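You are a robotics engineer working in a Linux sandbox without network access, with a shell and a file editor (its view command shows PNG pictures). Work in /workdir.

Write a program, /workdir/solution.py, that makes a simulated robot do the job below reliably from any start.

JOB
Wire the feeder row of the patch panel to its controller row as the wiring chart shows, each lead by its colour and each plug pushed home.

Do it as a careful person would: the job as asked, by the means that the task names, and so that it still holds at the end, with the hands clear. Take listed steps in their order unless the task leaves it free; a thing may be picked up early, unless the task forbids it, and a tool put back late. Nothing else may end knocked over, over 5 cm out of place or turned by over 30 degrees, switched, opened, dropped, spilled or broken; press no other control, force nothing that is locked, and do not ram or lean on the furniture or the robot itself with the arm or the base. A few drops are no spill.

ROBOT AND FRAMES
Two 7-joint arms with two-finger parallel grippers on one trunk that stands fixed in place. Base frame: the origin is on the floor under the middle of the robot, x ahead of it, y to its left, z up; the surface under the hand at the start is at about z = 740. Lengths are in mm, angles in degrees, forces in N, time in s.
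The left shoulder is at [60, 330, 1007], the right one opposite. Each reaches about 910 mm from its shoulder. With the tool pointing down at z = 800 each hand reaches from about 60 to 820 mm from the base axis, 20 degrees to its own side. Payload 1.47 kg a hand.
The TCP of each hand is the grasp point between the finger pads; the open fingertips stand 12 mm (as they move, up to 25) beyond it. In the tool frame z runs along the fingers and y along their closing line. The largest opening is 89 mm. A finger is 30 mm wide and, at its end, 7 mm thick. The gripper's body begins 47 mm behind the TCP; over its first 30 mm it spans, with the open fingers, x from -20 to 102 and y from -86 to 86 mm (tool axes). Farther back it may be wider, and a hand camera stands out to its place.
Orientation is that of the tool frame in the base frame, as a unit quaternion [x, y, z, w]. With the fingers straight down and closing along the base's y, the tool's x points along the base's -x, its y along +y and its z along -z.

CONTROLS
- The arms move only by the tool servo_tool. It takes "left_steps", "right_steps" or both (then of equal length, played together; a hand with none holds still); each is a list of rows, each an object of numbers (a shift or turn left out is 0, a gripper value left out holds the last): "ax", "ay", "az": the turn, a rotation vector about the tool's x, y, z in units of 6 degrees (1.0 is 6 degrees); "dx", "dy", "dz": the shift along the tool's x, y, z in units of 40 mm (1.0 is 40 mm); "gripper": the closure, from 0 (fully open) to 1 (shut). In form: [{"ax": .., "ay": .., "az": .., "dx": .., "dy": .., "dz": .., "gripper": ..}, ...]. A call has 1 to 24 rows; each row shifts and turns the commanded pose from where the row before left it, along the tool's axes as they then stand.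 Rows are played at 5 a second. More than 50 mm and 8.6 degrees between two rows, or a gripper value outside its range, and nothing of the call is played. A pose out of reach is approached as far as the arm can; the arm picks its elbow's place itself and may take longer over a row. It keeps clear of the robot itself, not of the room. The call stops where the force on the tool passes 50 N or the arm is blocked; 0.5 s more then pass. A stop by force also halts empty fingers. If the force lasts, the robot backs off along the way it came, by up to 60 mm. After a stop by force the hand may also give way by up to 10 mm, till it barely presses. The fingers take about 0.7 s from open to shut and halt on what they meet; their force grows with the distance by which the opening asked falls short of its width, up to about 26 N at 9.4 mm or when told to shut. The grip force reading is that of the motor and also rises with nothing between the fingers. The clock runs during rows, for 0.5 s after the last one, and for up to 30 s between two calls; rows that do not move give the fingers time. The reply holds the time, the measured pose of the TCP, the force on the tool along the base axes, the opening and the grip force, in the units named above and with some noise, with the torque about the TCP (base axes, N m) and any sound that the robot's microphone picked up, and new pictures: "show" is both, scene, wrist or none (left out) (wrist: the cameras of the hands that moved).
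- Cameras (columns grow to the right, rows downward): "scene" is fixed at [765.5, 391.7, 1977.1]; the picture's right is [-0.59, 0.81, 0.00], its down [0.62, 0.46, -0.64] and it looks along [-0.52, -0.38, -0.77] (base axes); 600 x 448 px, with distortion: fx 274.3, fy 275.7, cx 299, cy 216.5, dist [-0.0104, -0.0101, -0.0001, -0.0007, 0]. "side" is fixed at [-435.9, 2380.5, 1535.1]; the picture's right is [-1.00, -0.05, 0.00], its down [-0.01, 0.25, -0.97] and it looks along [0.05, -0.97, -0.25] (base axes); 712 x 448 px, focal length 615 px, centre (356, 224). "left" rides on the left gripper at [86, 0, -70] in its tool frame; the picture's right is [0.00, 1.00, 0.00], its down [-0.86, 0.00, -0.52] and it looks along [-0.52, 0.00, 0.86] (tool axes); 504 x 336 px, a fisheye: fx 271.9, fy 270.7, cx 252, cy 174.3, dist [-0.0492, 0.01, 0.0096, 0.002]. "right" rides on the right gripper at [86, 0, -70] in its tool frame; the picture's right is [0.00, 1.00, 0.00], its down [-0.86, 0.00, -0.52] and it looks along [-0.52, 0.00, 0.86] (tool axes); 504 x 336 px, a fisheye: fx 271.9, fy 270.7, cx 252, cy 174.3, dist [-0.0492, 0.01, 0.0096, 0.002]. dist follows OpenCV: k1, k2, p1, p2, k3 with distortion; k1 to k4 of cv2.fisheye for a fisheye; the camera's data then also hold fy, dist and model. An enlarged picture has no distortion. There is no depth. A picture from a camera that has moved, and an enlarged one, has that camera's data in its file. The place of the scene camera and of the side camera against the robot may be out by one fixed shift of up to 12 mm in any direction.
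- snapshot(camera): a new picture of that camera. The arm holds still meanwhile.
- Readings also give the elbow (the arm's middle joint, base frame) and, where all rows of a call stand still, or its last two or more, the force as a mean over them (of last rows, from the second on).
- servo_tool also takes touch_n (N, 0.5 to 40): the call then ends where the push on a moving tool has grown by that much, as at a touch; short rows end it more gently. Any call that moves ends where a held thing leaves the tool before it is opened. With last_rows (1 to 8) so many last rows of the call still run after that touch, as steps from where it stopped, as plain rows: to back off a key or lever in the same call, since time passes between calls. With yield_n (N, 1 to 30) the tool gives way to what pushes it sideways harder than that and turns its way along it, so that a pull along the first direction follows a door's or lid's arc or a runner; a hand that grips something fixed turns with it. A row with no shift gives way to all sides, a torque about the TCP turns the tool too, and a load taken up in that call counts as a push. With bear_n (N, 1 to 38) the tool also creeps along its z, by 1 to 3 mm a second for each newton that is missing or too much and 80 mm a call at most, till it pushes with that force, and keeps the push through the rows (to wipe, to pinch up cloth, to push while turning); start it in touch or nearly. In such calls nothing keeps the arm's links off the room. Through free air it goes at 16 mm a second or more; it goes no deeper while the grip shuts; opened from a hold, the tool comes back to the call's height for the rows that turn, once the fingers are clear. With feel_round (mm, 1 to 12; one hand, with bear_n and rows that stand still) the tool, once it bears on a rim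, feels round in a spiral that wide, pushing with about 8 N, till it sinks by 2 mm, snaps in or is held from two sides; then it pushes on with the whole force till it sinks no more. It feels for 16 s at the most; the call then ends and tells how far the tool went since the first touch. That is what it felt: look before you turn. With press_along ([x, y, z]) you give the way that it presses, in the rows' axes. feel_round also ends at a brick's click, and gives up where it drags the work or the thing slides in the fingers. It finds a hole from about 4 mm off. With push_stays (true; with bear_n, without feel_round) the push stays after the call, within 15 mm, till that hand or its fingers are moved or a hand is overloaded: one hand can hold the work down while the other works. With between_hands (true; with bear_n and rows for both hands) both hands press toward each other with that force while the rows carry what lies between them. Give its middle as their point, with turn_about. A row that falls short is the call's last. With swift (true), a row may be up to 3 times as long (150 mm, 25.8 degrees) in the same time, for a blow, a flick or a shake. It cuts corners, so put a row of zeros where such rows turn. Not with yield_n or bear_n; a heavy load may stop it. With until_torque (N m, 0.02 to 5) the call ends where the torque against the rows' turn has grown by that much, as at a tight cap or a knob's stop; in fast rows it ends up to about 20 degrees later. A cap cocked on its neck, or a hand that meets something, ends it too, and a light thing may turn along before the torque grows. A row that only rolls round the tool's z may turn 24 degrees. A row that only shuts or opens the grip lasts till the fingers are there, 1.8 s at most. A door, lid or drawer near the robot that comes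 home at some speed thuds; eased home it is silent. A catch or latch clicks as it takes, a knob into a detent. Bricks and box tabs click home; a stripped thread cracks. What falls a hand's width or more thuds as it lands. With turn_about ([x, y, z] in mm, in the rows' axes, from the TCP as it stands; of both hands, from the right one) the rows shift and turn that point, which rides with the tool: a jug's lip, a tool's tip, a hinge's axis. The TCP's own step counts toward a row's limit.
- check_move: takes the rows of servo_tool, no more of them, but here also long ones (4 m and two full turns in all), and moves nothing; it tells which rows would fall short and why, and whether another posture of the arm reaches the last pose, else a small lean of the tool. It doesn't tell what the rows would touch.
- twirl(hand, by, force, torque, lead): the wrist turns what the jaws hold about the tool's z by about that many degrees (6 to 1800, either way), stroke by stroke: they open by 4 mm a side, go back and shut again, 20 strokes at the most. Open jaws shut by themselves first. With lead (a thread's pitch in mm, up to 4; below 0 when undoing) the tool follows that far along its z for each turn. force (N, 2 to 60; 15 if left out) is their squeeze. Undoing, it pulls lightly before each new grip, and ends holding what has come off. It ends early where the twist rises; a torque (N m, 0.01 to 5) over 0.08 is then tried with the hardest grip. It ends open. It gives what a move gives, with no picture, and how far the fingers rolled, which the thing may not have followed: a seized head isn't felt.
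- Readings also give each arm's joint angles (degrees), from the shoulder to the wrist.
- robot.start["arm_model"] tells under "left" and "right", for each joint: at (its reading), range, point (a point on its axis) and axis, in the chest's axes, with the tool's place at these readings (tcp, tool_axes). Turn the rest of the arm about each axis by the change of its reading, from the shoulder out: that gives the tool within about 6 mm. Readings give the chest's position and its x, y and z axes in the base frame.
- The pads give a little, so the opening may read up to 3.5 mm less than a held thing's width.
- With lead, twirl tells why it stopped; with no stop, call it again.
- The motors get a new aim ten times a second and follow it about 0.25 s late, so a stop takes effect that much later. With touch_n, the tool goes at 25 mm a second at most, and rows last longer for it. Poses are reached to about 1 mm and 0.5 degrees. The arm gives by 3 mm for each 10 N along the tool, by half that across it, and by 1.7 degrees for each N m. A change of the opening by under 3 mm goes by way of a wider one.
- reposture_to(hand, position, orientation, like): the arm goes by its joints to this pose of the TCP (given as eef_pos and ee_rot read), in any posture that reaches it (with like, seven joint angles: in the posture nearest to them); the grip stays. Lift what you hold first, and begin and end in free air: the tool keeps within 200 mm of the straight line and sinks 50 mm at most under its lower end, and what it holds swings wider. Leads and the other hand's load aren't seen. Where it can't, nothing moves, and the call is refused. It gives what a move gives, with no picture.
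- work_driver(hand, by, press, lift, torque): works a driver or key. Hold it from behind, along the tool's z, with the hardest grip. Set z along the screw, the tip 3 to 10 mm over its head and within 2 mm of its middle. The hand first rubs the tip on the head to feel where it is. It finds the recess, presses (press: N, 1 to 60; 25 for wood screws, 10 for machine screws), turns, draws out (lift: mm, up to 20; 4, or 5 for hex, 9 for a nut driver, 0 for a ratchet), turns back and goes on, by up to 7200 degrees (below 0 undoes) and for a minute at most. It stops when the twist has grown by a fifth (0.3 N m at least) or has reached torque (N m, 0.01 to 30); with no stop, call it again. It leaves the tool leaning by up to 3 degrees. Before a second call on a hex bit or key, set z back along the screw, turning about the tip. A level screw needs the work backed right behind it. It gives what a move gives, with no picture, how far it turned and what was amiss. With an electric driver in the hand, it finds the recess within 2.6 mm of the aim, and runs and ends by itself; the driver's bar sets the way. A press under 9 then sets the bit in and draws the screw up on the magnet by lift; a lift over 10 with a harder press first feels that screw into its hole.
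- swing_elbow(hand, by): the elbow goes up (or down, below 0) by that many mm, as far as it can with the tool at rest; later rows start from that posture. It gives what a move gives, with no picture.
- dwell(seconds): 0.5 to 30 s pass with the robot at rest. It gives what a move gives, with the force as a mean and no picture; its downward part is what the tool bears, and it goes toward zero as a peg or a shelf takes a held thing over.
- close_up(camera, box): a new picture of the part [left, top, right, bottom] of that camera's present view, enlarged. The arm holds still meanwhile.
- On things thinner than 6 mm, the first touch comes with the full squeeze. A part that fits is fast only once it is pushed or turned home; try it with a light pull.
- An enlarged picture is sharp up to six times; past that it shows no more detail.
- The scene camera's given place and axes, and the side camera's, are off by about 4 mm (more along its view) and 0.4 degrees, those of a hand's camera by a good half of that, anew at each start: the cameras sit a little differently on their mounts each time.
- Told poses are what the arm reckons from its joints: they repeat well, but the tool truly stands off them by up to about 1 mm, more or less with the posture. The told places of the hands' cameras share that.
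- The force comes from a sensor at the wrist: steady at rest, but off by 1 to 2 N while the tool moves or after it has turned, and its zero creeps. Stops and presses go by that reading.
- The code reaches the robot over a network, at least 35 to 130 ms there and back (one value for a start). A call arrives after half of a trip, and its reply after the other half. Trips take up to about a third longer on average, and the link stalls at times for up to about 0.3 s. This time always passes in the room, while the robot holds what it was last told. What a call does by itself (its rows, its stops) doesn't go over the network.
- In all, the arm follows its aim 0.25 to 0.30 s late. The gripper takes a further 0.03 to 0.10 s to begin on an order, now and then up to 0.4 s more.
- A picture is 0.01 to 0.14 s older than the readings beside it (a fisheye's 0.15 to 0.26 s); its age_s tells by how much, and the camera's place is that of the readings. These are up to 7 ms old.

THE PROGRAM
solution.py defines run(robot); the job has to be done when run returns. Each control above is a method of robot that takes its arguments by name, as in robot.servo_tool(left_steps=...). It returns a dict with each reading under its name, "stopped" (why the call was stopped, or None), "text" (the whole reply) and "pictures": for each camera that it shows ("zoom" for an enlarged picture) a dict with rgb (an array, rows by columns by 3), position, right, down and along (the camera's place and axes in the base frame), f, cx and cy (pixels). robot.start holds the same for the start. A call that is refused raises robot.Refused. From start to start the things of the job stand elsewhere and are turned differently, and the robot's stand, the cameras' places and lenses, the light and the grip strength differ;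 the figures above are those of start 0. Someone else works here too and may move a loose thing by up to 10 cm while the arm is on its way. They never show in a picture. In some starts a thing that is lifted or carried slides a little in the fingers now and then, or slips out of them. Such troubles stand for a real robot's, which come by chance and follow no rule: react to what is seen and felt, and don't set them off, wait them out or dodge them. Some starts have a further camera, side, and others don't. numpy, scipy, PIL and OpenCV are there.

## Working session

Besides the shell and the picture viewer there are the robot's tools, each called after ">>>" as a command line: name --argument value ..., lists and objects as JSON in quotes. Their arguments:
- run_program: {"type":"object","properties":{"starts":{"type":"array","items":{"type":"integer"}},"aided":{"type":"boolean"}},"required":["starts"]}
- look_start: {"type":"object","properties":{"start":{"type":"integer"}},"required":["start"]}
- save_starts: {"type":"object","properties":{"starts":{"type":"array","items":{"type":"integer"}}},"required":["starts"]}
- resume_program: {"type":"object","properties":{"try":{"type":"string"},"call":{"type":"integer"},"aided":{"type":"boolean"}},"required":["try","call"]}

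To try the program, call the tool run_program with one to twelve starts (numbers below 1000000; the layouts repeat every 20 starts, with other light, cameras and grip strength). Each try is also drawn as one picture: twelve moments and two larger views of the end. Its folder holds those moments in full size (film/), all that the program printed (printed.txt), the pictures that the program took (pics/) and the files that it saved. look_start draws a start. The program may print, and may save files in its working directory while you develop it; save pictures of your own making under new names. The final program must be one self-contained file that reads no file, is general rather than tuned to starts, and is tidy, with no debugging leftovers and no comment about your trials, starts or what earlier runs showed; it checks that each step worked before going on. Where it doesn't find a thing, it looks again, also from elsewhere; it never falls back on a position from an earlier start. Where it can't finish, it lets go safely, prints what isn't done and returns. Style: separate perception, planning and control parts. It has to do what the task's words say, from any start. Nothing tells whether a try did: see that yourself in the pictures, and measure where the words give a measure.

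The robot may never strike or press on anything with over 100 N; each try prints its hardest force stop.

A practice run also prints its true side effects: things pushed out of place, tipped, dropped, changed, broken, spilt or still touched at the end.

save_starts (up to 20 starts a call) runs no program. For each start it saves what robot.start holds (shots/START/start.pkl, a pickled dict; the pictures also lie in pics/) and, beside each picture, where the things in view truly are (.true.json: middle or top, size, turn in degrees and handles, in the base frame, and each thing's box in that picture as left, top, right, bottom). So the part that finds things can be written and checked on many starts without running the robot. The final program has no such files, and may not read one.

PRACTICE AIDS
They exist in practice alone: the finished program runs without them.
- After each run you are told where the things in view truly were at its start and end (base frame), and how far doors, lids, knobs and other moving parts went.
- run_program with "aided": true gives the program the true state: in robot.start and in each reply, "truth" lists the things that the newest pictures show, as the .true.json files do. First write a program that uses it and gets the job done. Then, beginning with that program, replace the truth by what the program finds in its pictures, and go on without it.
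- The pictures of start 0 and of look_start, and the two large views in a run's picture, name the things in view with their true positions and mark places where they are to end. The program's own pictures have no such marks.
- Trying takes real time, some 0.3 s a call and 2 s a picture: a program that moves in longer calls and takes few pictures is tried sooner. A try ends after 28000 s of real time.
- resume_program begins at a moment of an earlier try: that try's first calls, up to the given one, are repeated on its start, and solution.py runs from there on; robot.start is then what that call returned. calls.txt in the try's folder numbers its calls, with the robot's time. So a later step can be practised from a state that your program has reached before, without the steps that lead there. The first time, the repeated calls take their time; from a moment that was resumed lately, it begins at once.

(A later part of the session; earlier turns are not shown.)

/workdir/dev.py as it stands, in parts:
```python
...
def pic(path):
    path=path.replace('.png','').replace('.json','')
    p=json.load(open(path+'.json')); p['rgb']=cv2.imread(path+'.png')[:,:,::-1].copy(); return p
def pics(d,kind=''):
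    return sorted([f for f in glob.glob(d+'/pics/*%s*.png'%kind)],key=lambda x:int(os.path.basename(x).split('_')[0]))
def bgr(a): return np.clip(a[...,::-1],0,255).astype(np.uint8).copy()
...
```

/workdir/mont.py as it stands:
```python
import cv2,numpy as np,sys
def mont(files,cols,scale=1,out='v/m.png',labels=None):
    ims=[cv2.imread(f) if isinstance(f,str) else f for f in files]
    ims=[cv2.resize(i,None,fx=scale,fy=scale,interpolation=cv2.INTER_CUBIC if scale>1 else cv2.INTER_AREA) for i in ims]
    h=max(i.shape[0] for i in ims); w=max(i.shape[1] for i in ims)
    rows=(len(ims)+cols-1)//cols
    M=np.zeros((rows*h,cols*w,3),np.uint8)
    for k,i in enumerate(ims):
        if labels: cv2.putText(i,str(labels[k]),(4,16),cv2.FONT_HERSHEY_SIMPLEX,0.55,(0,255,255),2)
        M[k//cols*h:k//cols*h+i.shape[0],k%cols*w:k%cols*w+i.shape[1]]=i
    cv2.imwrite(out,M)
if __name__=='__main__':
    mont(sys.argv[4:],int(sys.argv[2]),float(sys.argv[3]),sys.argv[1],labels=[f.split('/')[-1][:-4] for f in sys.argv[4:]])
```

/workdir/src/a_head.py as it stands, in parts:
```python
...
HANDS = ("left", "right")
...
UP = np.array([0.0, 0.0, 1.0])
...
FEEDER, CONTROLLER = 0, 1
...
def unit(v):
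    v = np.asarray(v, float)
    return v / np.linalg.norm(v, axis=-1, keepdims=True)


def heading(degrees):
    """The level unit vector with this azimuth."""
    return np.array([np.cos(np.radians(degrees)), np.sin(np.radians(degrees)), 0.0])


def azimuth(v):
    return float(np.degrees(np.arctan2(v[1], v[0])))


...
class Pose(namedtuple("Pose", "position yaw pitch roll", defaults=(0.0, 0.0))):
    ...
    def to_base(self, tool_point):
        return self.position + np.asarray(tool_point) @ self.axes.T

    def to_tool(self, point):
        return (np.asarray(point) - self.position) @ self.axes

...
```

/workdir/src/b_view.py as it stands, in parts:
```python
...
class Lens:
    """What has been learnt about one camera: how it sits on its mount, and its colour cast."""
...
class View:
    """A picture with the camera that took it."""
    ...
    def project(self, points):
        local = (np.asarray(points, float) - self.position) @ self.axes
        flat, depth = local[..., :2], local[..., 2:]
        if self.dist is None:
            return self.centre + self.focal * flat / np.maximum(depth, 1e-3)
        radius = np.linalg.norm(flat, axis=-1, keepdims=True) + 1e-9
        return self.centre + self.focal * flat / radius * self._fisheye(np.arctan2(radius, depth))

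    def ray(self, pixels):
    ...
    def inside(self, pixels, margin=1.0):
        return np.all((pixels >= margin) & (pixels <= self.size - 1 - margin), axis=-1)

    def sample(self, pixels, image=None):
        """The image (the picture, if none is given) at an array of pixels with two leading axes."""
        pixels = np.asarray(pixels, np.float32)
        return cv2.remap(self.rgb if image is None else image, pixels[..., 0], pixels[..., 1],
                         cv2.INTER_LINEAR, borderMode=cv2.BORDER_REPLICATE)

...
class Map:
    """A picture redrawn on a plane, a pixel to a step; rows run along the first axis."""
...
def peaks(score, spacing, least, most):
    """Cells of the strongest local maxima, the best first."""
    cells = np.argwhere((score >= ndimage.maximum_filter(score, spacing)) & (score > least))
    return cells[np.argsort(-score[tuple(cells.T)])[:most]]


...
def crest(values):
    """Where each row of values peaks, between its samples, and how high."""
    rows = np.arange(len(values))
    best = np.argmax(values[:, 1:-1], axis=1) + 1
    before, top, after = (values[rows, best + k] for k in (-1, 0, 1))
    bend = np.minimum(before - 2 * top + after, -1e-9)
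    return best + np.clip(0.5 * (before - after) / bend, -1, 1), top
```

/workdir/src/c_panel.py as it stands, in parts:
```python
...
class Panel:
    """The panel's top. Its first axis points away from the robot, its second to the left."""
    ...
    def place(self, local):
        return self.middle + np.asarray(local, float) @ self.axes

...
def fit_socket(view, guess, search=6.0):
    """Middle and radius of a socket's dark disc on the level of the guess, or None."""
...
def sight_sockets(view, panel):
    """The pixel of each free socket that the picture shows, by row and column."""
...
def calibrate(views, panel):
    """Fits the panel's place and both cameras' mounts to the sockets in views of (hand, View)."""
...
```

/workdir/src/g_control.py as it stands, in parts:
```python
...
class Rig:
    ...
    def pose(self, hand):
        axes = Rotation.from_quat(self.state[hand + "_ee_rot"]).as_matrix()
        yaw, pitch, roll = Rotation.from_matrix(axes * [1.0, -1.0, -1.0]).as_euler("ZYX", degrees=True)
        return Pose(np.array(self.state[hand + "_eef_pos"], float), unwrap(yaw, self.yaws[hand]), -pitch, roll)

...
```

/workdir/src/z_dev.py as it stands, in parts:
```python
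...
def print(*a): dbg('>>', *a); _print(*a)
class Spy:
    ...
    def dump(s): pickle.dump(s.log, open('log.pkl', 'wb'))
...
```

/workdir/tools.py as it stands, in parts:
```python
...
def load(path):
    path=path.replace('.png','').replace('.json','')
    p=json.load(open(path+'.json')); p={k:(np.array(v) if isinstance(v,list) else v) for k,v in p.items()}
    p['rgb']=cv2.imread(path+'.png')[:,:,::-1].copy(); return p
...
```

View /workdir/v/a.png

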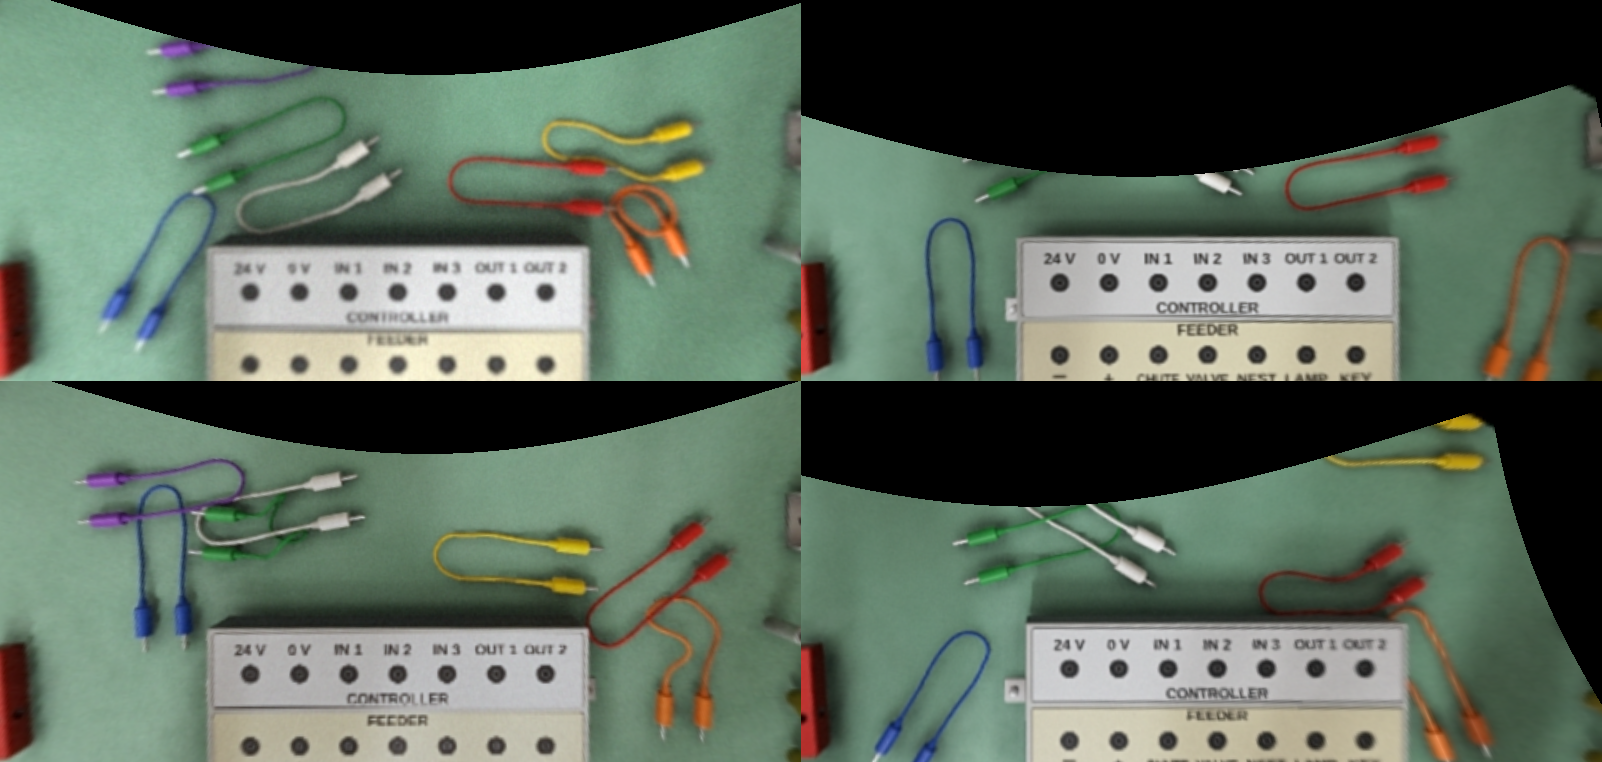

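```bash
cd /workdir; cat > src/d_colour.py <<'E'


# --------------------------------------------------------------------------------------
# Perception: colours
# --------------------------------------------------------------------------------------

PANEL_GREY = 200.0
# Hue, the farthest it may be off, and the least saturation, with the panel's grey taken as neutral.
HUES = {"red": (3, 13, 0.50), "orange": (24, 12, 0.58), "yellow": (49, 14, 0.52),
        "green": (130, 30, 0.35), "blue": (223, 24, 0.28), "purple": (274, 26, 0.28)}
COLOURS = (*HUES, "white")


def ramp(values, zero, one):
    return np.clip((values - zero) / (one - zero), 0, 1)


def likeness(rgb, colour):
    """How much each pixel looks like a lead of this colour, from 0 to 1."""
    hue, saturation, value = np.moveaxis(cv2.cvtColor(rgb, cv2.COLOR_RGB2HSV), -1, 0)
    if colour == "white":
        greenness = (rgb[..., 1] - rgb[..., ::2].mean(-1)) / (value + 1)
        return ramp(saturation, 0.25, 0.15) * ramp(greenness, 0.13, 0.07) * ramp(value, 60, 90)
    middle, reach, least = HUES[colour]
    off = np.abs((hue - middle + 180) % 360 - 180)
    return ramp(off, reach, 0.65 * reach) * ramp(saturation * value / (value + 10), least - 0.07, least + 0.07) \
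        * ramp(value, 15, 35)


def white_balance(views, panel):
    """The gain for each channel that makes the panel's grey half neutral in these views."""
    between = (panel.sockets[CONTROLLER:, 1:] + panel.sockets[CONTROLLER:, :-1]) / 2
    return PANEL_GREY / np.median(np.concatenate([view.sample(view.project(between))[0] for view in views]), axis=0)
E
cat > src/e_plug.py <<'E'


# --------------------------------------------------------------------------------------
# Perception: plugs
# --------------------------------------------------------------------------------------

# Profiles of a plug's parts: distance from the barrel's middle towards the pin, and radius.
BARREL_RADIUS = 7.0
BARREL_FACE = 14.0
PIN_TIP = 30.0
PROFILES = {"pin": ((BARREL_FACE, 2.0), (PIN_TIP - 1.0, 2.0), (PIN_TIP, 1.3)),
            "barrel": ((BARREL_FACE, BARREL_RADIUS), (-14.0, BARREL_RADIUS), (-16.0, 4.5)),
            "sleeve": ((-16.0, 4.0), (-24.0, 2.6)),
            "cable": ((-23.0, 3.5), (-40.0, 6.0))}


class Plug(namedtuple("Plug", "middle axis")):
    """The middle of a plug's barrel, and the direction in which its pin points."""

    def at(self, distance):
        return self.middle + distance * self.axis

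    @property
    def tip(self):
        return self.at(PIN_TIP)

    @property
    def across(self):
        first = unit(np.cross(self.axis, np.eye(3)[np.abs(self.axis).argmin()]))
        return np.array([first, np.cross(self.axis, first)])

    def surface(self, part):
        angles = np.linspace(0, 2 * np.pi, 48, endpoint=False)
        circle = np.column_stack([np.cos(angles), np.sin(angles)]) @ self.across
        return np.concatenate([self.at(distance) + radius * circle for distance, radius in PROFILES[part]])

    def in_tool(self, pose):
        return Plug(pose.to_tool(self.middle), self.axis @ pose.axes)

    def in_base(self, pose):
        return Plug(pose.to_base(self.middle), pose.axes @ self.axis)


def find_barrels(plane, colour):
    """Plugs of this colour that lie about in the plane of a Map, as (score, Plug), the best first."""
    like = likeness(cv2.GaussianBlur(plane.rgb, (0, 0), 0.8), colour) * plane.seen
    cells = np.moveaxis(np.indices((45, 45)) - 22.0, 0, -1)
    angles = np.arange(0, 180, 7.5)
    scores = []
    for angle in angles:
        along, across = cells @ heading(angle)[:2], cells @ heading(angle + 90)[:2]
        zones = [(np.abs(along) < 13) & (np.abs(across) < 5),
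                 (np.abs(along) < 13) & (np.abs(np.abs(across) - 12) < 2),
                 (np.abs(np.abs(along) - 19.5) < 2) & (np.abs(np.abs(across) - 6.5) < 1.5)]
        kernel = sum(weight * zone / zone.sum() for weight, zone in zip((1.0, -1.0, -0.3), zones))
        scores.append(cv2.filter2D(like, -1, kernel.astype(np.float32)))
    best = np.max(scores, axis=0)
    found = []
    for cell in peaks(best, 17, 0.55, 8):
        direction = heading(angles[np.argmax([score[tuple(cell)] for score in scores])])[:2]
        tails = [cable_length(like, cell, sign * direction) for sign in (1, -1)]
        if tails[0] > tails[1]:
            direction = -direction
        found.append((best[tuple(cell)] * (0.5 + 0.5 * max(tails)), Plug(plane.place(cell), direction @ plane.axes)))
    return sorted(found, key=lambda item: -item[0])


def cable_length(like, cell, direction):
    """The share of a fan behind a barrel that has a cable across it, from 0 to 1."""
    fan = np.array([heading(azimuth(direction) + turn)[:2] for turn in range(-35, 36, 5)])
    points = cell + 16 * direction + np.arange(2, 38, 2.0)[:, None, None] * fan
    return float(ramp(ndimage.map_coordinates(like, np.moveaxis(points, -1, 0), order=1).max(1), 0.05, 0.4).mean())


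def outline(view, plug, parts, spacing=1.0):
    """Points on the outline of these parts as the view shows it, their outward normals and their parts."""
    hulls = {}
    for part in PROFILES:
        points = plug.surface(part)
        pixels = view.project(points).astype(np.float32)
        corners = cv2.convexHull(pixels, returnPoints=False)[:, 0]
        hulls[part] = points[corners], pixels[corners]
    scale = view.focal[0] / np.linalg.norm(plug.middle - view.position)
    found = []
    for part in parts:
        points, pixels = (np.concatenate([loop, loop[:1]]) for loop in hulls[part])
        sides = np.diff(pixels, axis=0)
        run = np.concatenate([[0], np.cumsum(np.linalg.norm(sides, axis=1))])
        for position in np.interp(np.arange(0, run[-1], spacing * scale), run, np.arange(len(run))):
            k = int(position)
            pixel = pixels[k] + (position - k) * sides[k]
            if all(cv2.pointPolygonTest(hulls[other][1], pixel.tolist(), True) < -0.7 * scale
                   for other in PROFILES if other != part):
                found.append((points[k] + (position - k) * (points[k + 1] - points[k]),
                              unit([sides[k, 1], -sides[k, 0]]), part))
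    return [np.array(column) for column in zip(*found)]


def find_edges(view, like, points, normals, coloured, reach):
    """How far outward of each point the plug's edge lies, in mm, and whether there is one."""
    scale = view.focal[0] / np.linalg.norm(points - view.position, axis=1)
    offsets = np.arange(-reach - 1.5, reach + 1.51, 0.1)
    pixels = view.project(points)[:, None] + (normals * scale[:, None])[:, None] * offsets[:, None]
    blur = max(1.5, 8 / scale.mean())
    slope = np.linalg.norm(ndimage.gaussian_filter1d(view.sample(pixels), blur, axis=1, order=1), axis=-1)
    wide = blur + 4
    drop = -ndimage.gaussian_filter1d(view.sample(pixels, like), wide, axis=1, order=1) * wide * np.sqrt(2 * np.pi)
    drop[~coloured] = np.exp(-0.5 * (offsets / reach) ** 2)
    where, strength = crest((slope * ramp(drop, 0.15, 0.5))[:, 14:-14])
    return offsets[14] + 0.1 * where, (strength * blur > 3) & view.inside(pixels).all(1), scale


def fit_plug(view, colour, guess, spread, tilt, parts=("barrel", "sleeve"), reaches=(7, 4, 2, 1, 1), hidden=None):
    """Fits a plug's outline to the picture. Returns the plug and the share of its outline that was found.

    spread (mm) and tilt (rad) tell how far the guess may be off, as matrices whose rows are independent
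    errors; hidden tells which points the picture cannot show.
    """
    like = likeness(cv2.GaussianBlur(view.rgb, (0, 0), 1.0), colour)
    spread, tilt = np.asarray(spread, float), np.asarray(tilt, float)
    errors = np.zeros(len(spread) + len(tilt))
    plug, support = guess, 0.0
    for reach in reaches:
        points, normals, owners = outline(view, plug, parts)
        if hidden is not None:
            shown = ~hidden(points)
            points, normals, owners = points[shown], normals[shown], owners[shown]
        offsets, found, scale = find_edges(view, like, points, normals, owners != "pin", reach)
        if found.sum() < 10:
            return guess, 0.0
        moves = [*spread, *(np.cross(turn, points - plug.middle) for turn in tilt)]
        slopes = np.column_stack([((view.project(points + 1e-3 * move) - view.project(points)) * normals).sum(1)
                                  for move in moves]) * 1e3 / scale[:, None]
        change = np.zeros_like(errors)
        for tolerance in reach * np.array([1.0, 0.5, 0.25, 0.15, 0.15]):
            weights = found / (1 + ((offsets - slopes @ change) / tolerance) ** 2) ** 2 / (2 * tolerance) ** 2
            change = np.linalg.solve(slopes.T * weights @ slopes + np.eye(len(errors)),
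                                     slopes.T @ (weights * offsets) - errors)
        errors += change
        plug = Plug(guess.middle + errors[:len(spread)] @ spread,
                    Rotation.from_rotvec(errors[len(spread):] @ tilt).apply(guess.axis))
        support = np.mean(found & (np.abs(offsets - slopes @ change) < np.maximum(0.35, 0.7 / scale)))
    return plug, float(support)
E
cat >> dev.py <<'E'
def draw(view,plug,parts=('pin','barrel','sleeve'),col=(0,255,255),im=None,k=1):
    im=cv2.resize(bgr(view.rgb),None,fx=k,fy=k,interpolation=cv2.INTER_CUBIC) if im is None else im
    for p in view.project(outline(view,plug,parts)[0]): cv2.circle(im,tuple(int(round(x)) for x in (p+0.5)*k-0.5),1,col,-1)
    return im
def facing(view,p):
    d=unit(p-view.position); a=unit(np.cross(d,UP)); return np.array([a,np.cross(a,d)])
E
cat > t_hang.py <<'P'
from dev import *
import time
L=Lens(); v=View(pic('runs/009_start0/pics/070_left')); L.gain=white_balance([v],Panel((324.5,110,780.7),0)); print(L.gain)
ims=[]
for n,c in (('018','blue'),('021','blue'),('040','blue'),('091','red'),('109','red'),('158','green'),('176','green'),('224','yellow')):
    f=glob.glob(f'runs/009_start0/pics/{n}_zoom.png')
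    if not f: print('no',n); continue
    v=View(pic(f[0]),L); t=time.time()
    p=v.position+v.ray(np.array([252.,252]))*150
    r=find_barrels(Map(v,p,(60,60),axes=facing(v,p)),c)
    if not r: print(n,'none'); continue
    g=Plug(r[0][1].middle,-UP)
    pl,s=fit_plug(v,c,g,np.eye(3)*30,g.across*0.3,reaches=(7,7,4,2,1,1))
    print(n,c,[round(x[0],2) for x in r],pl,round(s,2),round(np.linalg.norm(pl.middle-v.position),1),round(time.time()-t,2)); ims.append(draw(v,pl)[:,100:400])
mont(ims,4,1,'v/a.png')
P
python3 t_hang.py; grep hang runs/009_start0/printed.txt | cut -c1-40 | tr '\n' ' '
```

```text
[1.18 1.17 1.19]
018 blue [np.float32(0.63)] Plug(middle=array([459.56,  41.61, 832.78]), axis=array([-0.08,  0.03, -1.  ])) 0.93 183.6 0.1
021 blue [np.float32(0.65), np.float32(0.65), np.float32(0.64), np.float32(0.64), np.float32(0.63)] Plug(middle=array([458.9 ,  44.53, 833.76]), axis=array([-0.09,  0.07, -0.99])) 0.93 159.3 0.09
040 blue [np.float32(0.69), np.float32(0.69), np.float32(0.69)] Plug(middle=array([457.55,  21.69, 825.59]), axis=array([-0.17, -0.09, -0.98])) 0.94 170.0 0.09
091 red [np.float32(0.69)] Plug(middle=array([469.8,  36.7, 805.7]), axis=array([-0.03, -0.12, -0.99])) 0.93 170.2 0.08
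109 red [np.float32(0.64)] Plug(middle=array([469.69,  45.28, 820.63]), axis=array([ 0.05,  0.1 , -0.99])) 0.91 162.0 0.09
158 green [np.float32(0.66)] Plug(middle=array([474.41,  43.88, 814.06]), axis=array([ 0.04,  0.13, -0.99])) 0.94 161.9 0.08
176 green [np.float32(0.68)] Plug(middle=array([464.12,  20.67, 815.09]), axis=array([-0.07, -0.1 , -0.99])) 0.94 170.6 0.08
224 yellow [np.float32(0.67), np.float32(0.67)] Plug(middle=array([469.93,  37.94, 814.72]), axis=array([ 0.01, -0.11, -0.99])) 1.0 167.9 0.08
hang [459.  47. 827.] [{'name': 'blue pl hang [459.  47. 827.] [{'name': 'blue pl hang [456.  29. 824.] [{'name': 'blue pl hang [456.  29. 824.] [{'name': 'blue pl hang [470.  45. 805.] [{'name': 'red plu hang [469.  45. 805.] [{'name': 'red plu hang [471.  46. 814.] [{'name': 'red plu hang [471.  46. 814.] [{'name': 'red plu hang [475.  44. 809.] [{'name': 'green p hang [475.  44. 809.] [{'name': 'green p hang [463.  29. 814.] [{'name': 'green p hang [463.  29. 814.] [{'name': 'green p hang [464.  50. 814.] [{'name': 'yellow  hang [469.  44. 813.] [{'name': 'yellow  hang [469.  44. 813.] [{'name': 'yellow  hang [476.  48. 817.] [{'name': 'yellow  hang [476.  48. 817.] [{'name': 'yellow  hang [508. 226. 760.] [{'name': 'white p hang [508. 226. 760.] [{'name': 'white p hang [460.  19. 749.] [{'name': 'white p hang [460.  19. 749.] [{'name': 'white p 
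```

View /workdir/v/a.png

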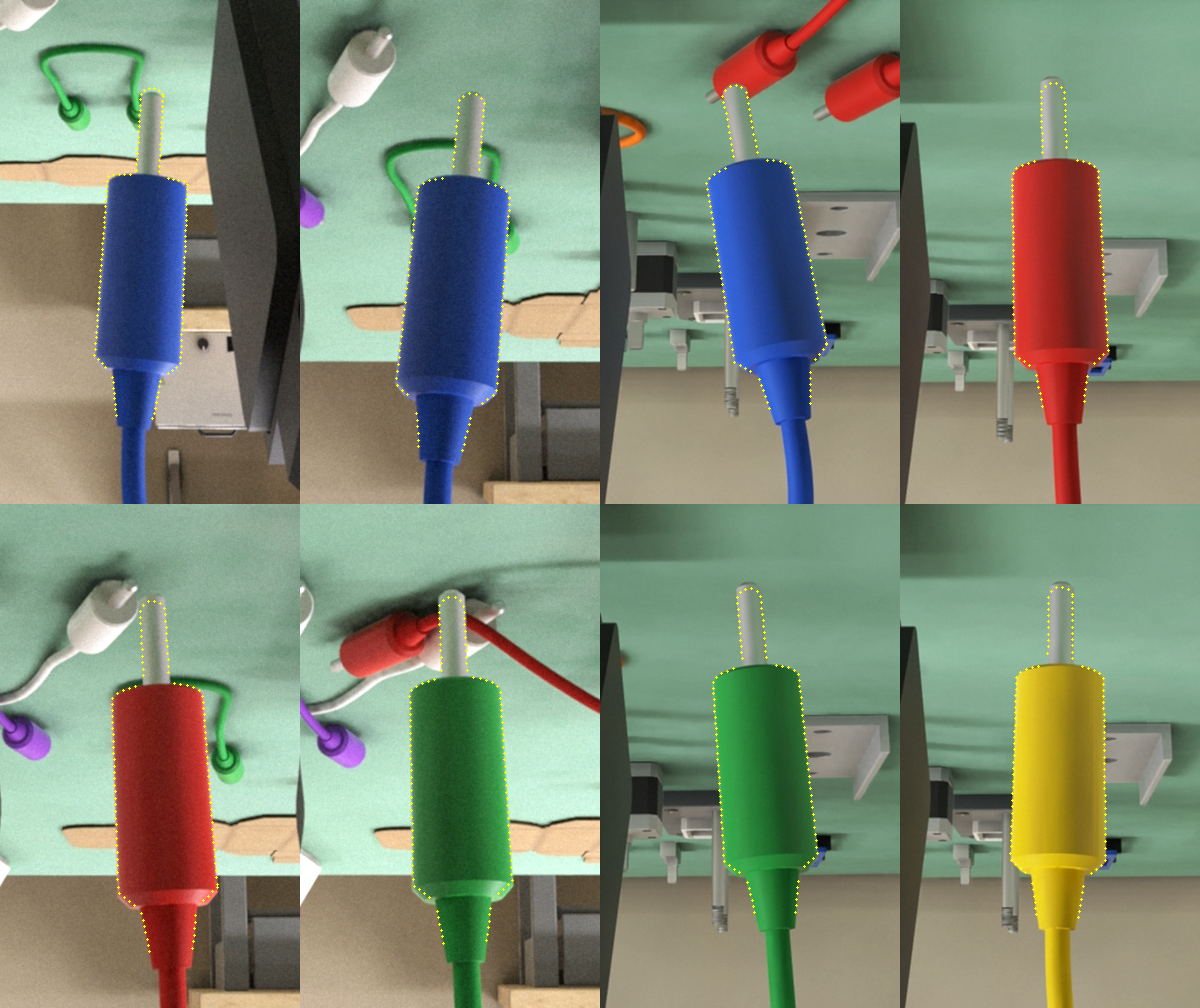

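```bash
cd /workdir; cat > t_prof.py <<'P'
from dev import *
import dev
fs=[x for x in pics('runs/009_start0') if ('left' in x or 'right' in x) and '000_' not in x]
panel=Panel((324.5,110,780.7),0)
views=[(x.split('_')[-1][:-4],View(pic(x))) for x in fs if int(x.split('/')[-1][:3])<145]
views=[(h,v) for h,v in views if len(sight_sockets(v,panel))>=5]
print([(h,len(sight_sockets(v,panel))) for h,v in views])
panel,m=calibrate(views,panel); print(panel.middle,m)
Ls={}
for h in HANDS:
    Ls[h]=Lens(); Ls[h].mount=m[h]; Ls[h].gain=white_balance([v for hh,v in views if hh==h][-2:],panel)
pickle.dump({h:(l.mount,l.gain) for h,l in Ls.items()},open('cal009.pkl','wb'))
ims=[]
for n,c,h in (('018','blue','right'),('021','blue','right'),('040','blue','left'),('091','red','left'),('109','red','right'),('158','green','right'),('176','green','left'),('224','yellow','left')):
    v=View(pic(f'runs/009_start0/pics/{n}_zoom.png'),Ls[h])
    p=v.position+v.ray(np.array([252.,252]))*165
    r=find_barrels(Map(v,p,(60,60),axes=facing(v,p)),c)
    g=Plug(r[0][1].middle,-UP)
    pl,s=fit_plug(v,c,g,np.eye(3)*30,g.across*0.3,reaches=(7,7,4,2,1,1))
    print(n,pl.at(3),pl.axis,round(s,2),'elev',round(np.degrees(np.arcsin(unit(pl.middle-v.position)@pl.axis)),1))
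    if n in('091','224','018','176'):
        a=unit(np.cross(pl.axis,pl.middle-v.position)); M=Map(v,pl.at(2),(32,10),1/16,(pl.axis,a)); im=bgr(M.rgb)
        for d in range(-30,35,2): cv2.line(im,(0,int((d-2+32)*16)),(20 if d%10 else 60,int((d-2+32)*16)),(0,0,0),1)
        for part in('pin','barrel','sleeve'):
            for q in outline(v,pl,[part],0.5)[0]:
                nrm=np.cross(pl.axis,a); d=q-v.position; q=v.position+d*((pl.middle-v.position)@nrm)/(d@nrm)
                cv2.circle(im,(int(((q-pl.at(2))@a+10)*16),int(((q-pl.at(2))@pl.axis+32)*16)),1,(255,255,255),-1)
        ims.append(im)
mont(ims,4,1,'v/a.png')
P
python3 t_prof.py
```

```text
[('left', 14), ('right', 7), ('right', 6), ('left', 6), ('left', 5), ('left', 7), ('left', 6), ('right', 5), ('left', 11), ('left', 13), ('left', 5), ('left', 5), ('right', 7), ('right', 5), ('right', 7), ('left', 6), ('left', 13)]
[324.48 108.29 780.56] {'left': array([-1.61, -0.04, -5.47, -0.25,  0.21,  0.3 ]), 'right': array([ 1.26, -1.44,  2.05, -0.14, -0.03,  0.  ])}
018 [458.17  43.08 828.09] [-0.08  0.03 -1.  ] 0.93 elev 2.9
021 [457.47  46.14 829.04] [-0.09  0.07 -0.99] 0.92 elev 13.0
040 [455.87  26.26 825.62] [-0.16 -0.09 -0.98] 0.94 elev 15.2
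091 [468.51  41.19 805.63] [-0.02 -0.12 -0.99] 0.93 elev 17.0
109 [468.68  46.97 815.9 ] [ 0.05  0.1  -0.99] 0.91 elev 14.4
158 [473.37  45.62 809.34] [ 0.04  0.13 -0.99] 0.94 elev 16.3
176 [462.71  25.11 815.01] [-0.07 -0.11 -0.99] 0.94 elev 16.2
224 [468.78  42.43 814.64] [ 0.02 -0.12 -0.99] 1.0 elev 16.9
```

View /workdir/v/a.png

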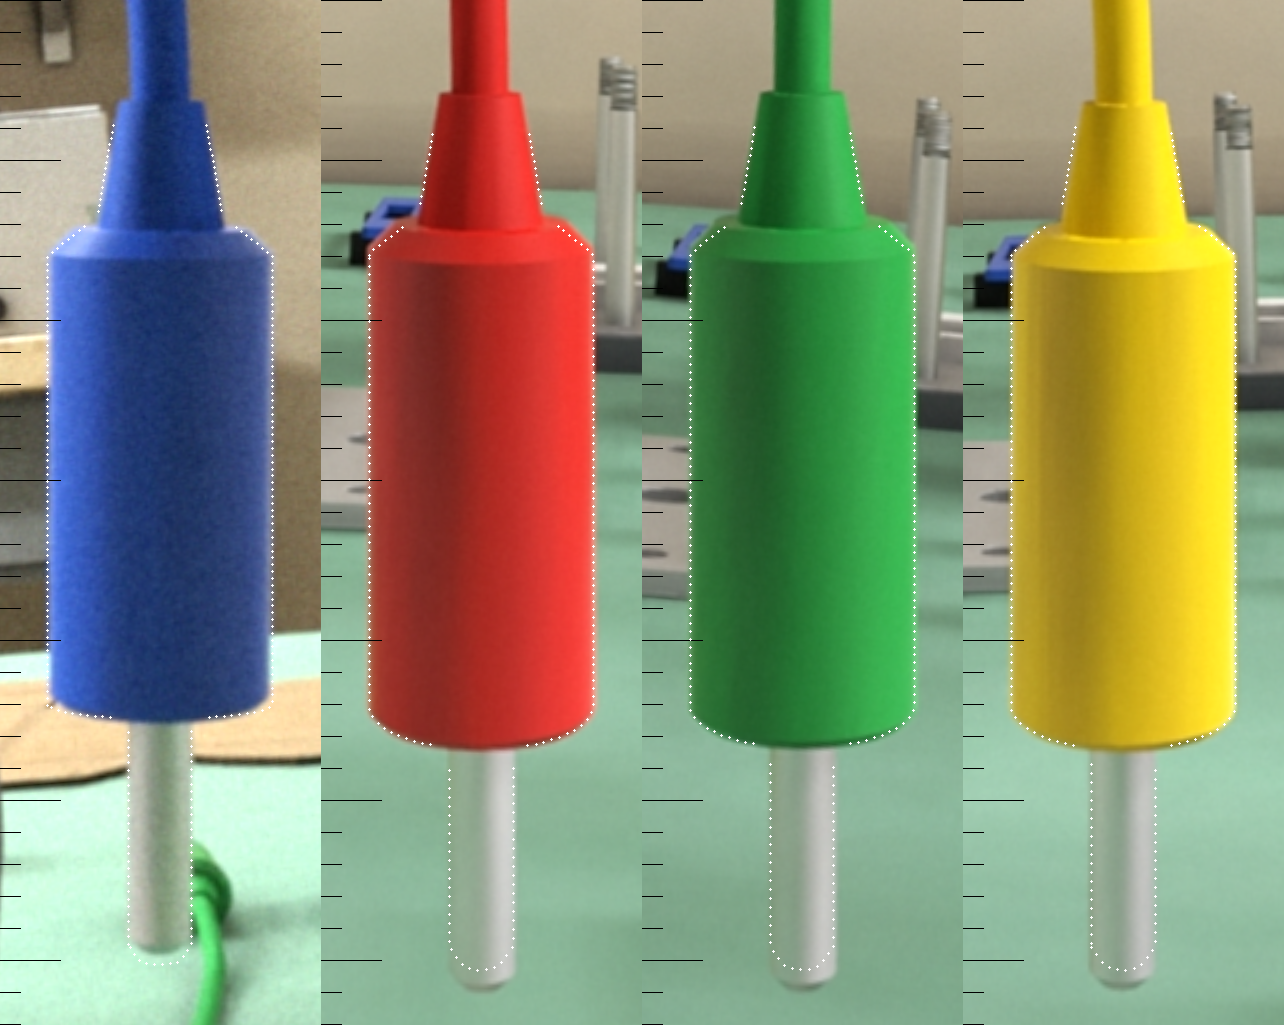

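```bash
cd /workdir; cat > t_prof2.py <<'P'
from dev import *
import dev,re
Ls={}
for h,(m,g) in pickle.load(open('cal009.pkl','rb')).items(): Ls[h]=Lens(); Ls[h].mount=m; Ls[h].gain=g
data=[('018','blue','right',(459,47,827)),('021','blue','right',(459,47,827)),('037','blue','left',(456,29,824)),('040','blue','left',(456,29,824)),('087','red','left',(469,45,805)),('091','red','left',(469,45,805)),('106','red','right',(471,46,814)),('109','red','right',(471,46,814)),('155','green','right',(475,44,809)),('158','green','right',(475,44,809)),('173','green','left',(463,29,814)),('176','green','left',(463,29,814)),('221','yellow','left',(469,44,813)),('224','yellow','left',(469,44,813)),('239','yellow','right',(476,48,817)),('242','yellow','right',(476,48,817))]
def setp(q):
    R,f0,fr,sh,shr,tipc,tipr,s1,s2,pr=q
    dev.PROFILES.update(pin=((f0,pr),(30-tipc,pr),(30,tipr)),barrel=((f0,fr),(f0-1,R),(-sh,R),(-16,shr)),sleeve=((-16,s1),(-24,s2)))
q=np.array([7,15,6,14,5,1,1.2,4,2.7,2.]); setp(q)
S=[]
for n,c,h,t in data:
    v=View(pic(f'runs/009_start0/pics/{n}_zoom.png'),Ls[h]); g=Plug(np.array(t)+[0,0,3.],-UP)
    pl,s=fit_plug(v,c,g,np.eye(3)*3,g.across*0.3,reaches=(7,4,2,1,1)); S.append([v,c,pl,np.array(t)])
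for it in range(3):
    obs=[]
    for v,c,pl,t in S:
        P,N,O=outline(v,pl,('pin','barrel','sleeve'),0.7); like=likeness(cv2.GaussianBlur(v.rgb,(0,0),1),c)
        off,ok,sc=find_edges(v,like,P,N,O!='pin',1.2); E=v.project(P)+N*(off*sc)[:,None]; obs.append((E[ok],N[ok],O[ok],sc.mean()))
    def unp(x,k):
        pl=S[k][2]; d=x[10+5*k:15+5*k]; return Plug(pl.middle+d[:3],unit(pl.axis+d[3:]@pl.across))
    def res(x):
        setp(x[:10]); r=[(x[:10]-q0)/2]
        for k,(E,N,O,sc) in enumerate(obs):
            pl=unp(x,k); r.append((pl.at(3)-S[k][3])/1.0)
            for part in('pin','barrel','sleeve'):
                m=O==part; r.append(((S[k][0].project(pl.surface(part))@N[m].T).max(0)-(E[m]*N[m]).sum(1))/sc/0.1)
        return np.concatenate(r)
    q0=q.copy(); f=least_squares(res,np.r_[q,np.zeros(5*len(S))],loss='soft_l1',x_scale='jac',max_nfev=15); q=f.x[:10]; setp(q)
    for k in range(len(S)): S[k][2]=unp(f.x,k)
    print('R,f0,fr,sh,shr,tipc,tipr,s1,s2,pr',q,np.median(np.abs(f.fun))*0.1)
for v,c,pl,t in S:
    g=Plug(t+[1,2,3.],-UP); p2,s=fit_plug(v,c,g,np.eye(3)*30,g.across*0.3); p3,s3=fit_plug(v,c,p2,np.eye(3)*30,g.across*0.3,parts=('pin','barrel','sleeve'),reaches=(1.5,1,1))
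    print(c,pl.at(3)-t,pl.axis,'| free',p2.at(3)-t,p2.axis,round(s,2),'| pin',p3.at(3)-t,p3.axis,round(s3,2))
P
python3 t_prof2.py
```

```text
R,f0,fr,sh,shr,tipc,tipr,s1,s2,pr [ 6.91 14.55  5.58 14.44  4.93  1.12  0.75  3.95  2.56  1.96] 0.0570853631416495
R,f0,fr,sh,shr,tipc,tipr,s1,s2,pr [ 6.99 14.52  5.89 14.59  5.38  0.73  1.18  4.03  2.66  2.  ] 0.05908345195885465
R,f0,fr,sh,shr,tipc,tipr,s1,s2,pr [ 6.99 14.51  5.96 14.64  5.41  0.73  1.19  4.05  2.65  2.  ] 0.06161688046082886
blue [-1.02 -0.51  1.03] [-0.08  0.04 -1.  ] | free [-1.02 -1.36  1.01] [-0.08 -0.01 -1.  ] 0.98 | pin [-1.   -0.69  1.06] [-0.08  0.04 -1.  ] 0.94
blue [-1.58 -0.67  1.64] [-0.09  0.07 -0.99] | free [-1.57 -0.72  1.66] [-0.09  0.08 -0.99] 0.98 | pin [-1.58 -0.76  1.67] [-0.09  0.07 -0.99] 0.96
blue [-0.48 -3.48  1.23] [-0.16 -0.08 -0.98] | free [-0.52 -3.27  1.26] [-0.16 -0.07 -0.98] 0.99 | pin [-0.47 -3.24  1.28] [-0.16 -0.08 -0.98] 0.97
blue [-0.13 -2.79  1.3 ] [-0.16 -0.09 -0.98] | free [-0.17 -2.99  1.27] [-0.16 -0.09 -0.98] 0.95 | pin [-0.14 -2.97  1.27] [-0.16 -0.09 -0.98] 0.96
red [ 0.22 -3.54  0.91] [-0.02 -0.01 -1.  ] | free [ 0.22 -3.45  0.94] [-0.02 -0.03 -1.  ] 1.0 | pin [ 0.22 -3.36  0.95] [-0.03 -0.   -1.  ] 0.99
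red [-0.48 -3.91  0.45] [-0.03 -0.   -1.  ] | free [-0.48 -3.79  0.47] [-0.02 -0.05 -1.  ] 1.0 | pin [-0.48 -3.68  0.5 ] [-0.02 -0.02 -1.  ] 0.99
red [-1.48  0.26  0.73] [ 0.06 -0.03 -1.  ] | free [-1.49  0.56  0.75] [ 0.06 -0.01 -1.  ] 1.0 | pin [-1.49  0.28  0.74] [ 0.06 -0.03 -1.  ] 0.84
red [-2.33  0.59  1.86] [ 0.05 -0.01 -1.  ] | free [-2.31  0.49  1.93] [ 0.05  0.01 -1.  ] 0.97 | pin [-2.33  0.31  1.92] [ 0.05 -0.01 -1.  ] 0.83
green [-0.67  0.95  0.07] [ 0.04 -0.   -1.  ] | free [-0.67  1.06  0.1 ] [ 0.04  0.04 -1.  ] 0.99 | pin [-0.68  0.75  0.11] [ 0.04  0.   -1.  ] 0.89
green [-1.64  1.41  0.25] [ 0.04  0.01 -1.  ] | free [-1.63  1.37  0.28] [ 0.04  0.05 -1.  ] 0.99 | pin [-1.64  1.04  0.36] [ 0.04  0.02 -1.  ] 0.96
green [-0.09 -3.35  0.32] [-0.07  0.   -1.  ] | free [-0.22 -3.2   0.37] [-0.07  0.   -1.  ] 0.96 | pin [-0.07 -3.41  0.31] [-0.07  0.01 -1.  ] 1.0
green [-0.3  -4.05  0.81] [-0.07 -0.   -1.  ] | free [-0.28 -4.33  0.76] [-0.07 -0.02 -1.  ] 1.0 | pin [-0.29 -4.08  0.8 ] [-0.07  0.01 -1.  ] 0.99
yellow [-0.1  -2.93  1.17] [ 0.03 -0.02 -1.  ] | free [-0.17 -2.26  1.23] [ 0.02  0.03 -1.  ] 0.98 | pin [-0.14 -2.38  1.26] [ 0.02 -0.01 -1.  ] 0.91
yellow [-0.16 -3.13  0.94] [ 0.03 -0.03 -1.  ] | free [-0.22 -2.11  1.11] [ 0.02 -0.13 -0.99] 1.0 | pin [-0.19 -2.39  1.03] [ 0.02 -0.06 -1.  ] 0.98
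yellow [-0.55 -0.89  0.53] [ 0.08 -0.04 -1.  ] | free [-0.59 -0.26  0.55] [ 0.08  0.1  -0.99] 1.0 | pin [-0.6  -0.26  0.55] [ 0.08  0.11 -0.99] 0.82
yellow [-1.26  1.37  1.02] [ 0.08  0.04 -1.  ] | free [-1.26  1.33  1.04] [ 0.08  0.06 -1.  ] 0.99 | pin [-1.25  1.25  1.05] [ 0.08  0.05 -1.  ] 0.92
```

```bash
cd /workdir; python3 - <<'P'
f='src/e_plug.py'; s=open(f).read()
a=s.index('BARREL_FACE = '); b=s.index('class Plug')
s=s[:a]+'''BARREL_FACE = 14.5
PIN_TIP = 30.0
PROFILES = {"pin": ((BARREL_FACE, 2.0), (PIN_TIP - 0.8, 2.0), (PIN_TIP, 1.2)),
            "barrel": ((BARREL_FACE, 6.0), (13.5, BARREL_RADIUS), (-14.5, BARREL_RADIUS), (-16.0, 5.5)),
            "sleeve": ((-16.0, 4.0), (-24.0, 2.65)),
            "cable": ((-23.0, 3.5), (-40.0, 6.0))}


'''+s[b:]
open(f,'w').write(s)
P
cat > t_x.py <<'P'
from dev import *
Ls={}
for h,(m,g) in pickle.load(open('cal009.pkl','rb')).items(): Ls[h]=Lens(); Ls[h].mount=m; Ls[h].gain=g
panel=Panel((324.48,108.29,780.56),0)
for n,h in (('054','right'),('064','left'),('122','right'),('132','left'),('255','right'),('264','left'),('318','right'),('326','left')):
    for nn in (n+'_zoom','%03d_%s'%(int(n)-1,h)):
        v=View(pic('runs/009_start0/pics/'+nn),Ls[h])
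        print(nn,[(i,(r[0]-panel.sockets[i])[:2],round(r[1],2)) for i in np.ndindex(2,7) if v.inside(v.project(panel.sockets[i]),20) for r in [fit_socket(v,panel.sockets[i])] if r][:3])
for n,c,h,t in [('039','blue','left',(456,29,824)),('090','red','left',(469,45,805)),('175','green','left',(463,29,814)),('108','red','right',(471,46,814))]:
    v=View(pic(f'runs/009_start0/pics/{n}_{h}.png'),Ls[h]); g=Plug(np.array(t)+[0,0,3.],-UP)
    pl,s=fit_plug(v,c,g,np.eye(3)*30,g.across*0.3); print(n,pl.at(3)-t,pl.axis,s)
P
python3 t_x.py
```

```text
054_zoom [((0, 0), array([-0.61, -1.14]), np.float64(8.48))]
053_right [((0, 0), array([-0.28, -0.42]), np.float64(8.28)), ((0, 1), array([-0.42, -0.26]), np.float64(8.4)), ((1, 0), array([-0.33, -0.57]), np.float64(8.25))]
064_zoom [((0, 1), array([-2.02,  0.34]), np.float64(8.52)), ((0, 2), array([-2.09,  0.1 ]), np.float64(8.52)), ((1, 1), array([-1.7 ,  0.31]), np.float64(8.57))]
063_left [((0, 0), array([1.53, 0.48]), np.float64(8.53)), ((0, 1), array([2.17, 1.46]), np.float64(8.01)), ((0, 2), array([1.86, 1.64]), np.float64(8.2))]
122_zoom [((0, 0), array([-0.61,  0.45]), np.float64(8.55)), ((0, 1), array([-0.68,  0.18]), np.float64(8.55))]
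121_right [((0, 0), array([-0.36, -0.11]), np.float64(8.32)), ((0, 1), array([-0.61, -0.2 ]), np.float64(8.27)), ((0, 2), array([-0.72, -0.07]), np.float64(8.43))]
132_zoom [((0, 1), array([-2.89, -1.13]), np.float64(8.75)), ((1, 0), array([-1.63, -0.56]), np.float64(8.64))]
131_left [((0, 2), array([-0.31, -0.12]), np.float64(8.33)), ((0, 3), array([-0.07, -0.16]), np.float64(8.3)), ((1, 0), array([-0.82, -0.21]), np.float64(8.48))]
255_zoom [((0, 3), array([-0.53,  0.67]), np.float64(8.56)), ((0, 4), array([-0.58,  0.42]), np.float64(8.55))]
254_right [((0, 3), array([-0.44, -2.61]), np.float64(8.2)), ((0, 4), array([-0.69, -1.65]), np.float64(8.18)), ((0, 5), array([-0.79, -0.85]), np.float64(8.29))]
264_zoom [((0, 2), array([-1.01,  0.29]), np.float64(8.58)), ((0, 3), array([-1.05,  0.24]), np.float64(8.58)), ((1, 2), array([-0.69,  0.3 ]), np.float64(8.58))]
263_left [((0, 0), array([1.35, 0.32]), np.float64(8.26)), ((0, 2), array([1.84, 1.19]), np.float64(8.46)), ((0, 3), array([1.71, 1.77]), np.float64(8.23))]
318_zoom [((0, 5), array([-0.68, -0.34]), np.float64(8.47)), ((0, 6), array([-0.74, -0.35]), np.float64(8.51))]
317_right [((0, 5), array([-0.58, -0.24]), np.float64(8.08)), ((0, 6), array([-0.71,  0.  ]), np.float64(8.3)), ((1, 4), array([-0.38, -0.02]), np.float64(8.06))]
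326_zoom [((0, 4), array([1.31, 0.35]), np.float64(8.49)), ((0, 5), array([1.29, 0.65]), np.float64(8.44)), ((1, 4), array([0.99, 0.39]), np.float64(8.48))]
325_left [((0, 2), array([ 5.08, -1.5 ]), np.float64(8.29)), ((0, 5), array([4.5 , 1.93]), np.float64(8.08)), ((0, 6), array([4.46, 2.7 ]), np.float64(8.01))]
039 [-0.58 -4.99  0.59] [-0.17 -0.04 -0.98] 0.9382716049382716
090 [-0.9  -7.08 -0.34] [-0.02 -0.   -1.  ] 0.9876543209876543
175 [-0.1  -4.94 -0.24] [-0.07 -0.01 -1.  ] 0.8518518518518519
108 [-0.2   6.3  -0.59] [ 0.05  0.05 -1.  ] 0.7777777777777778
```

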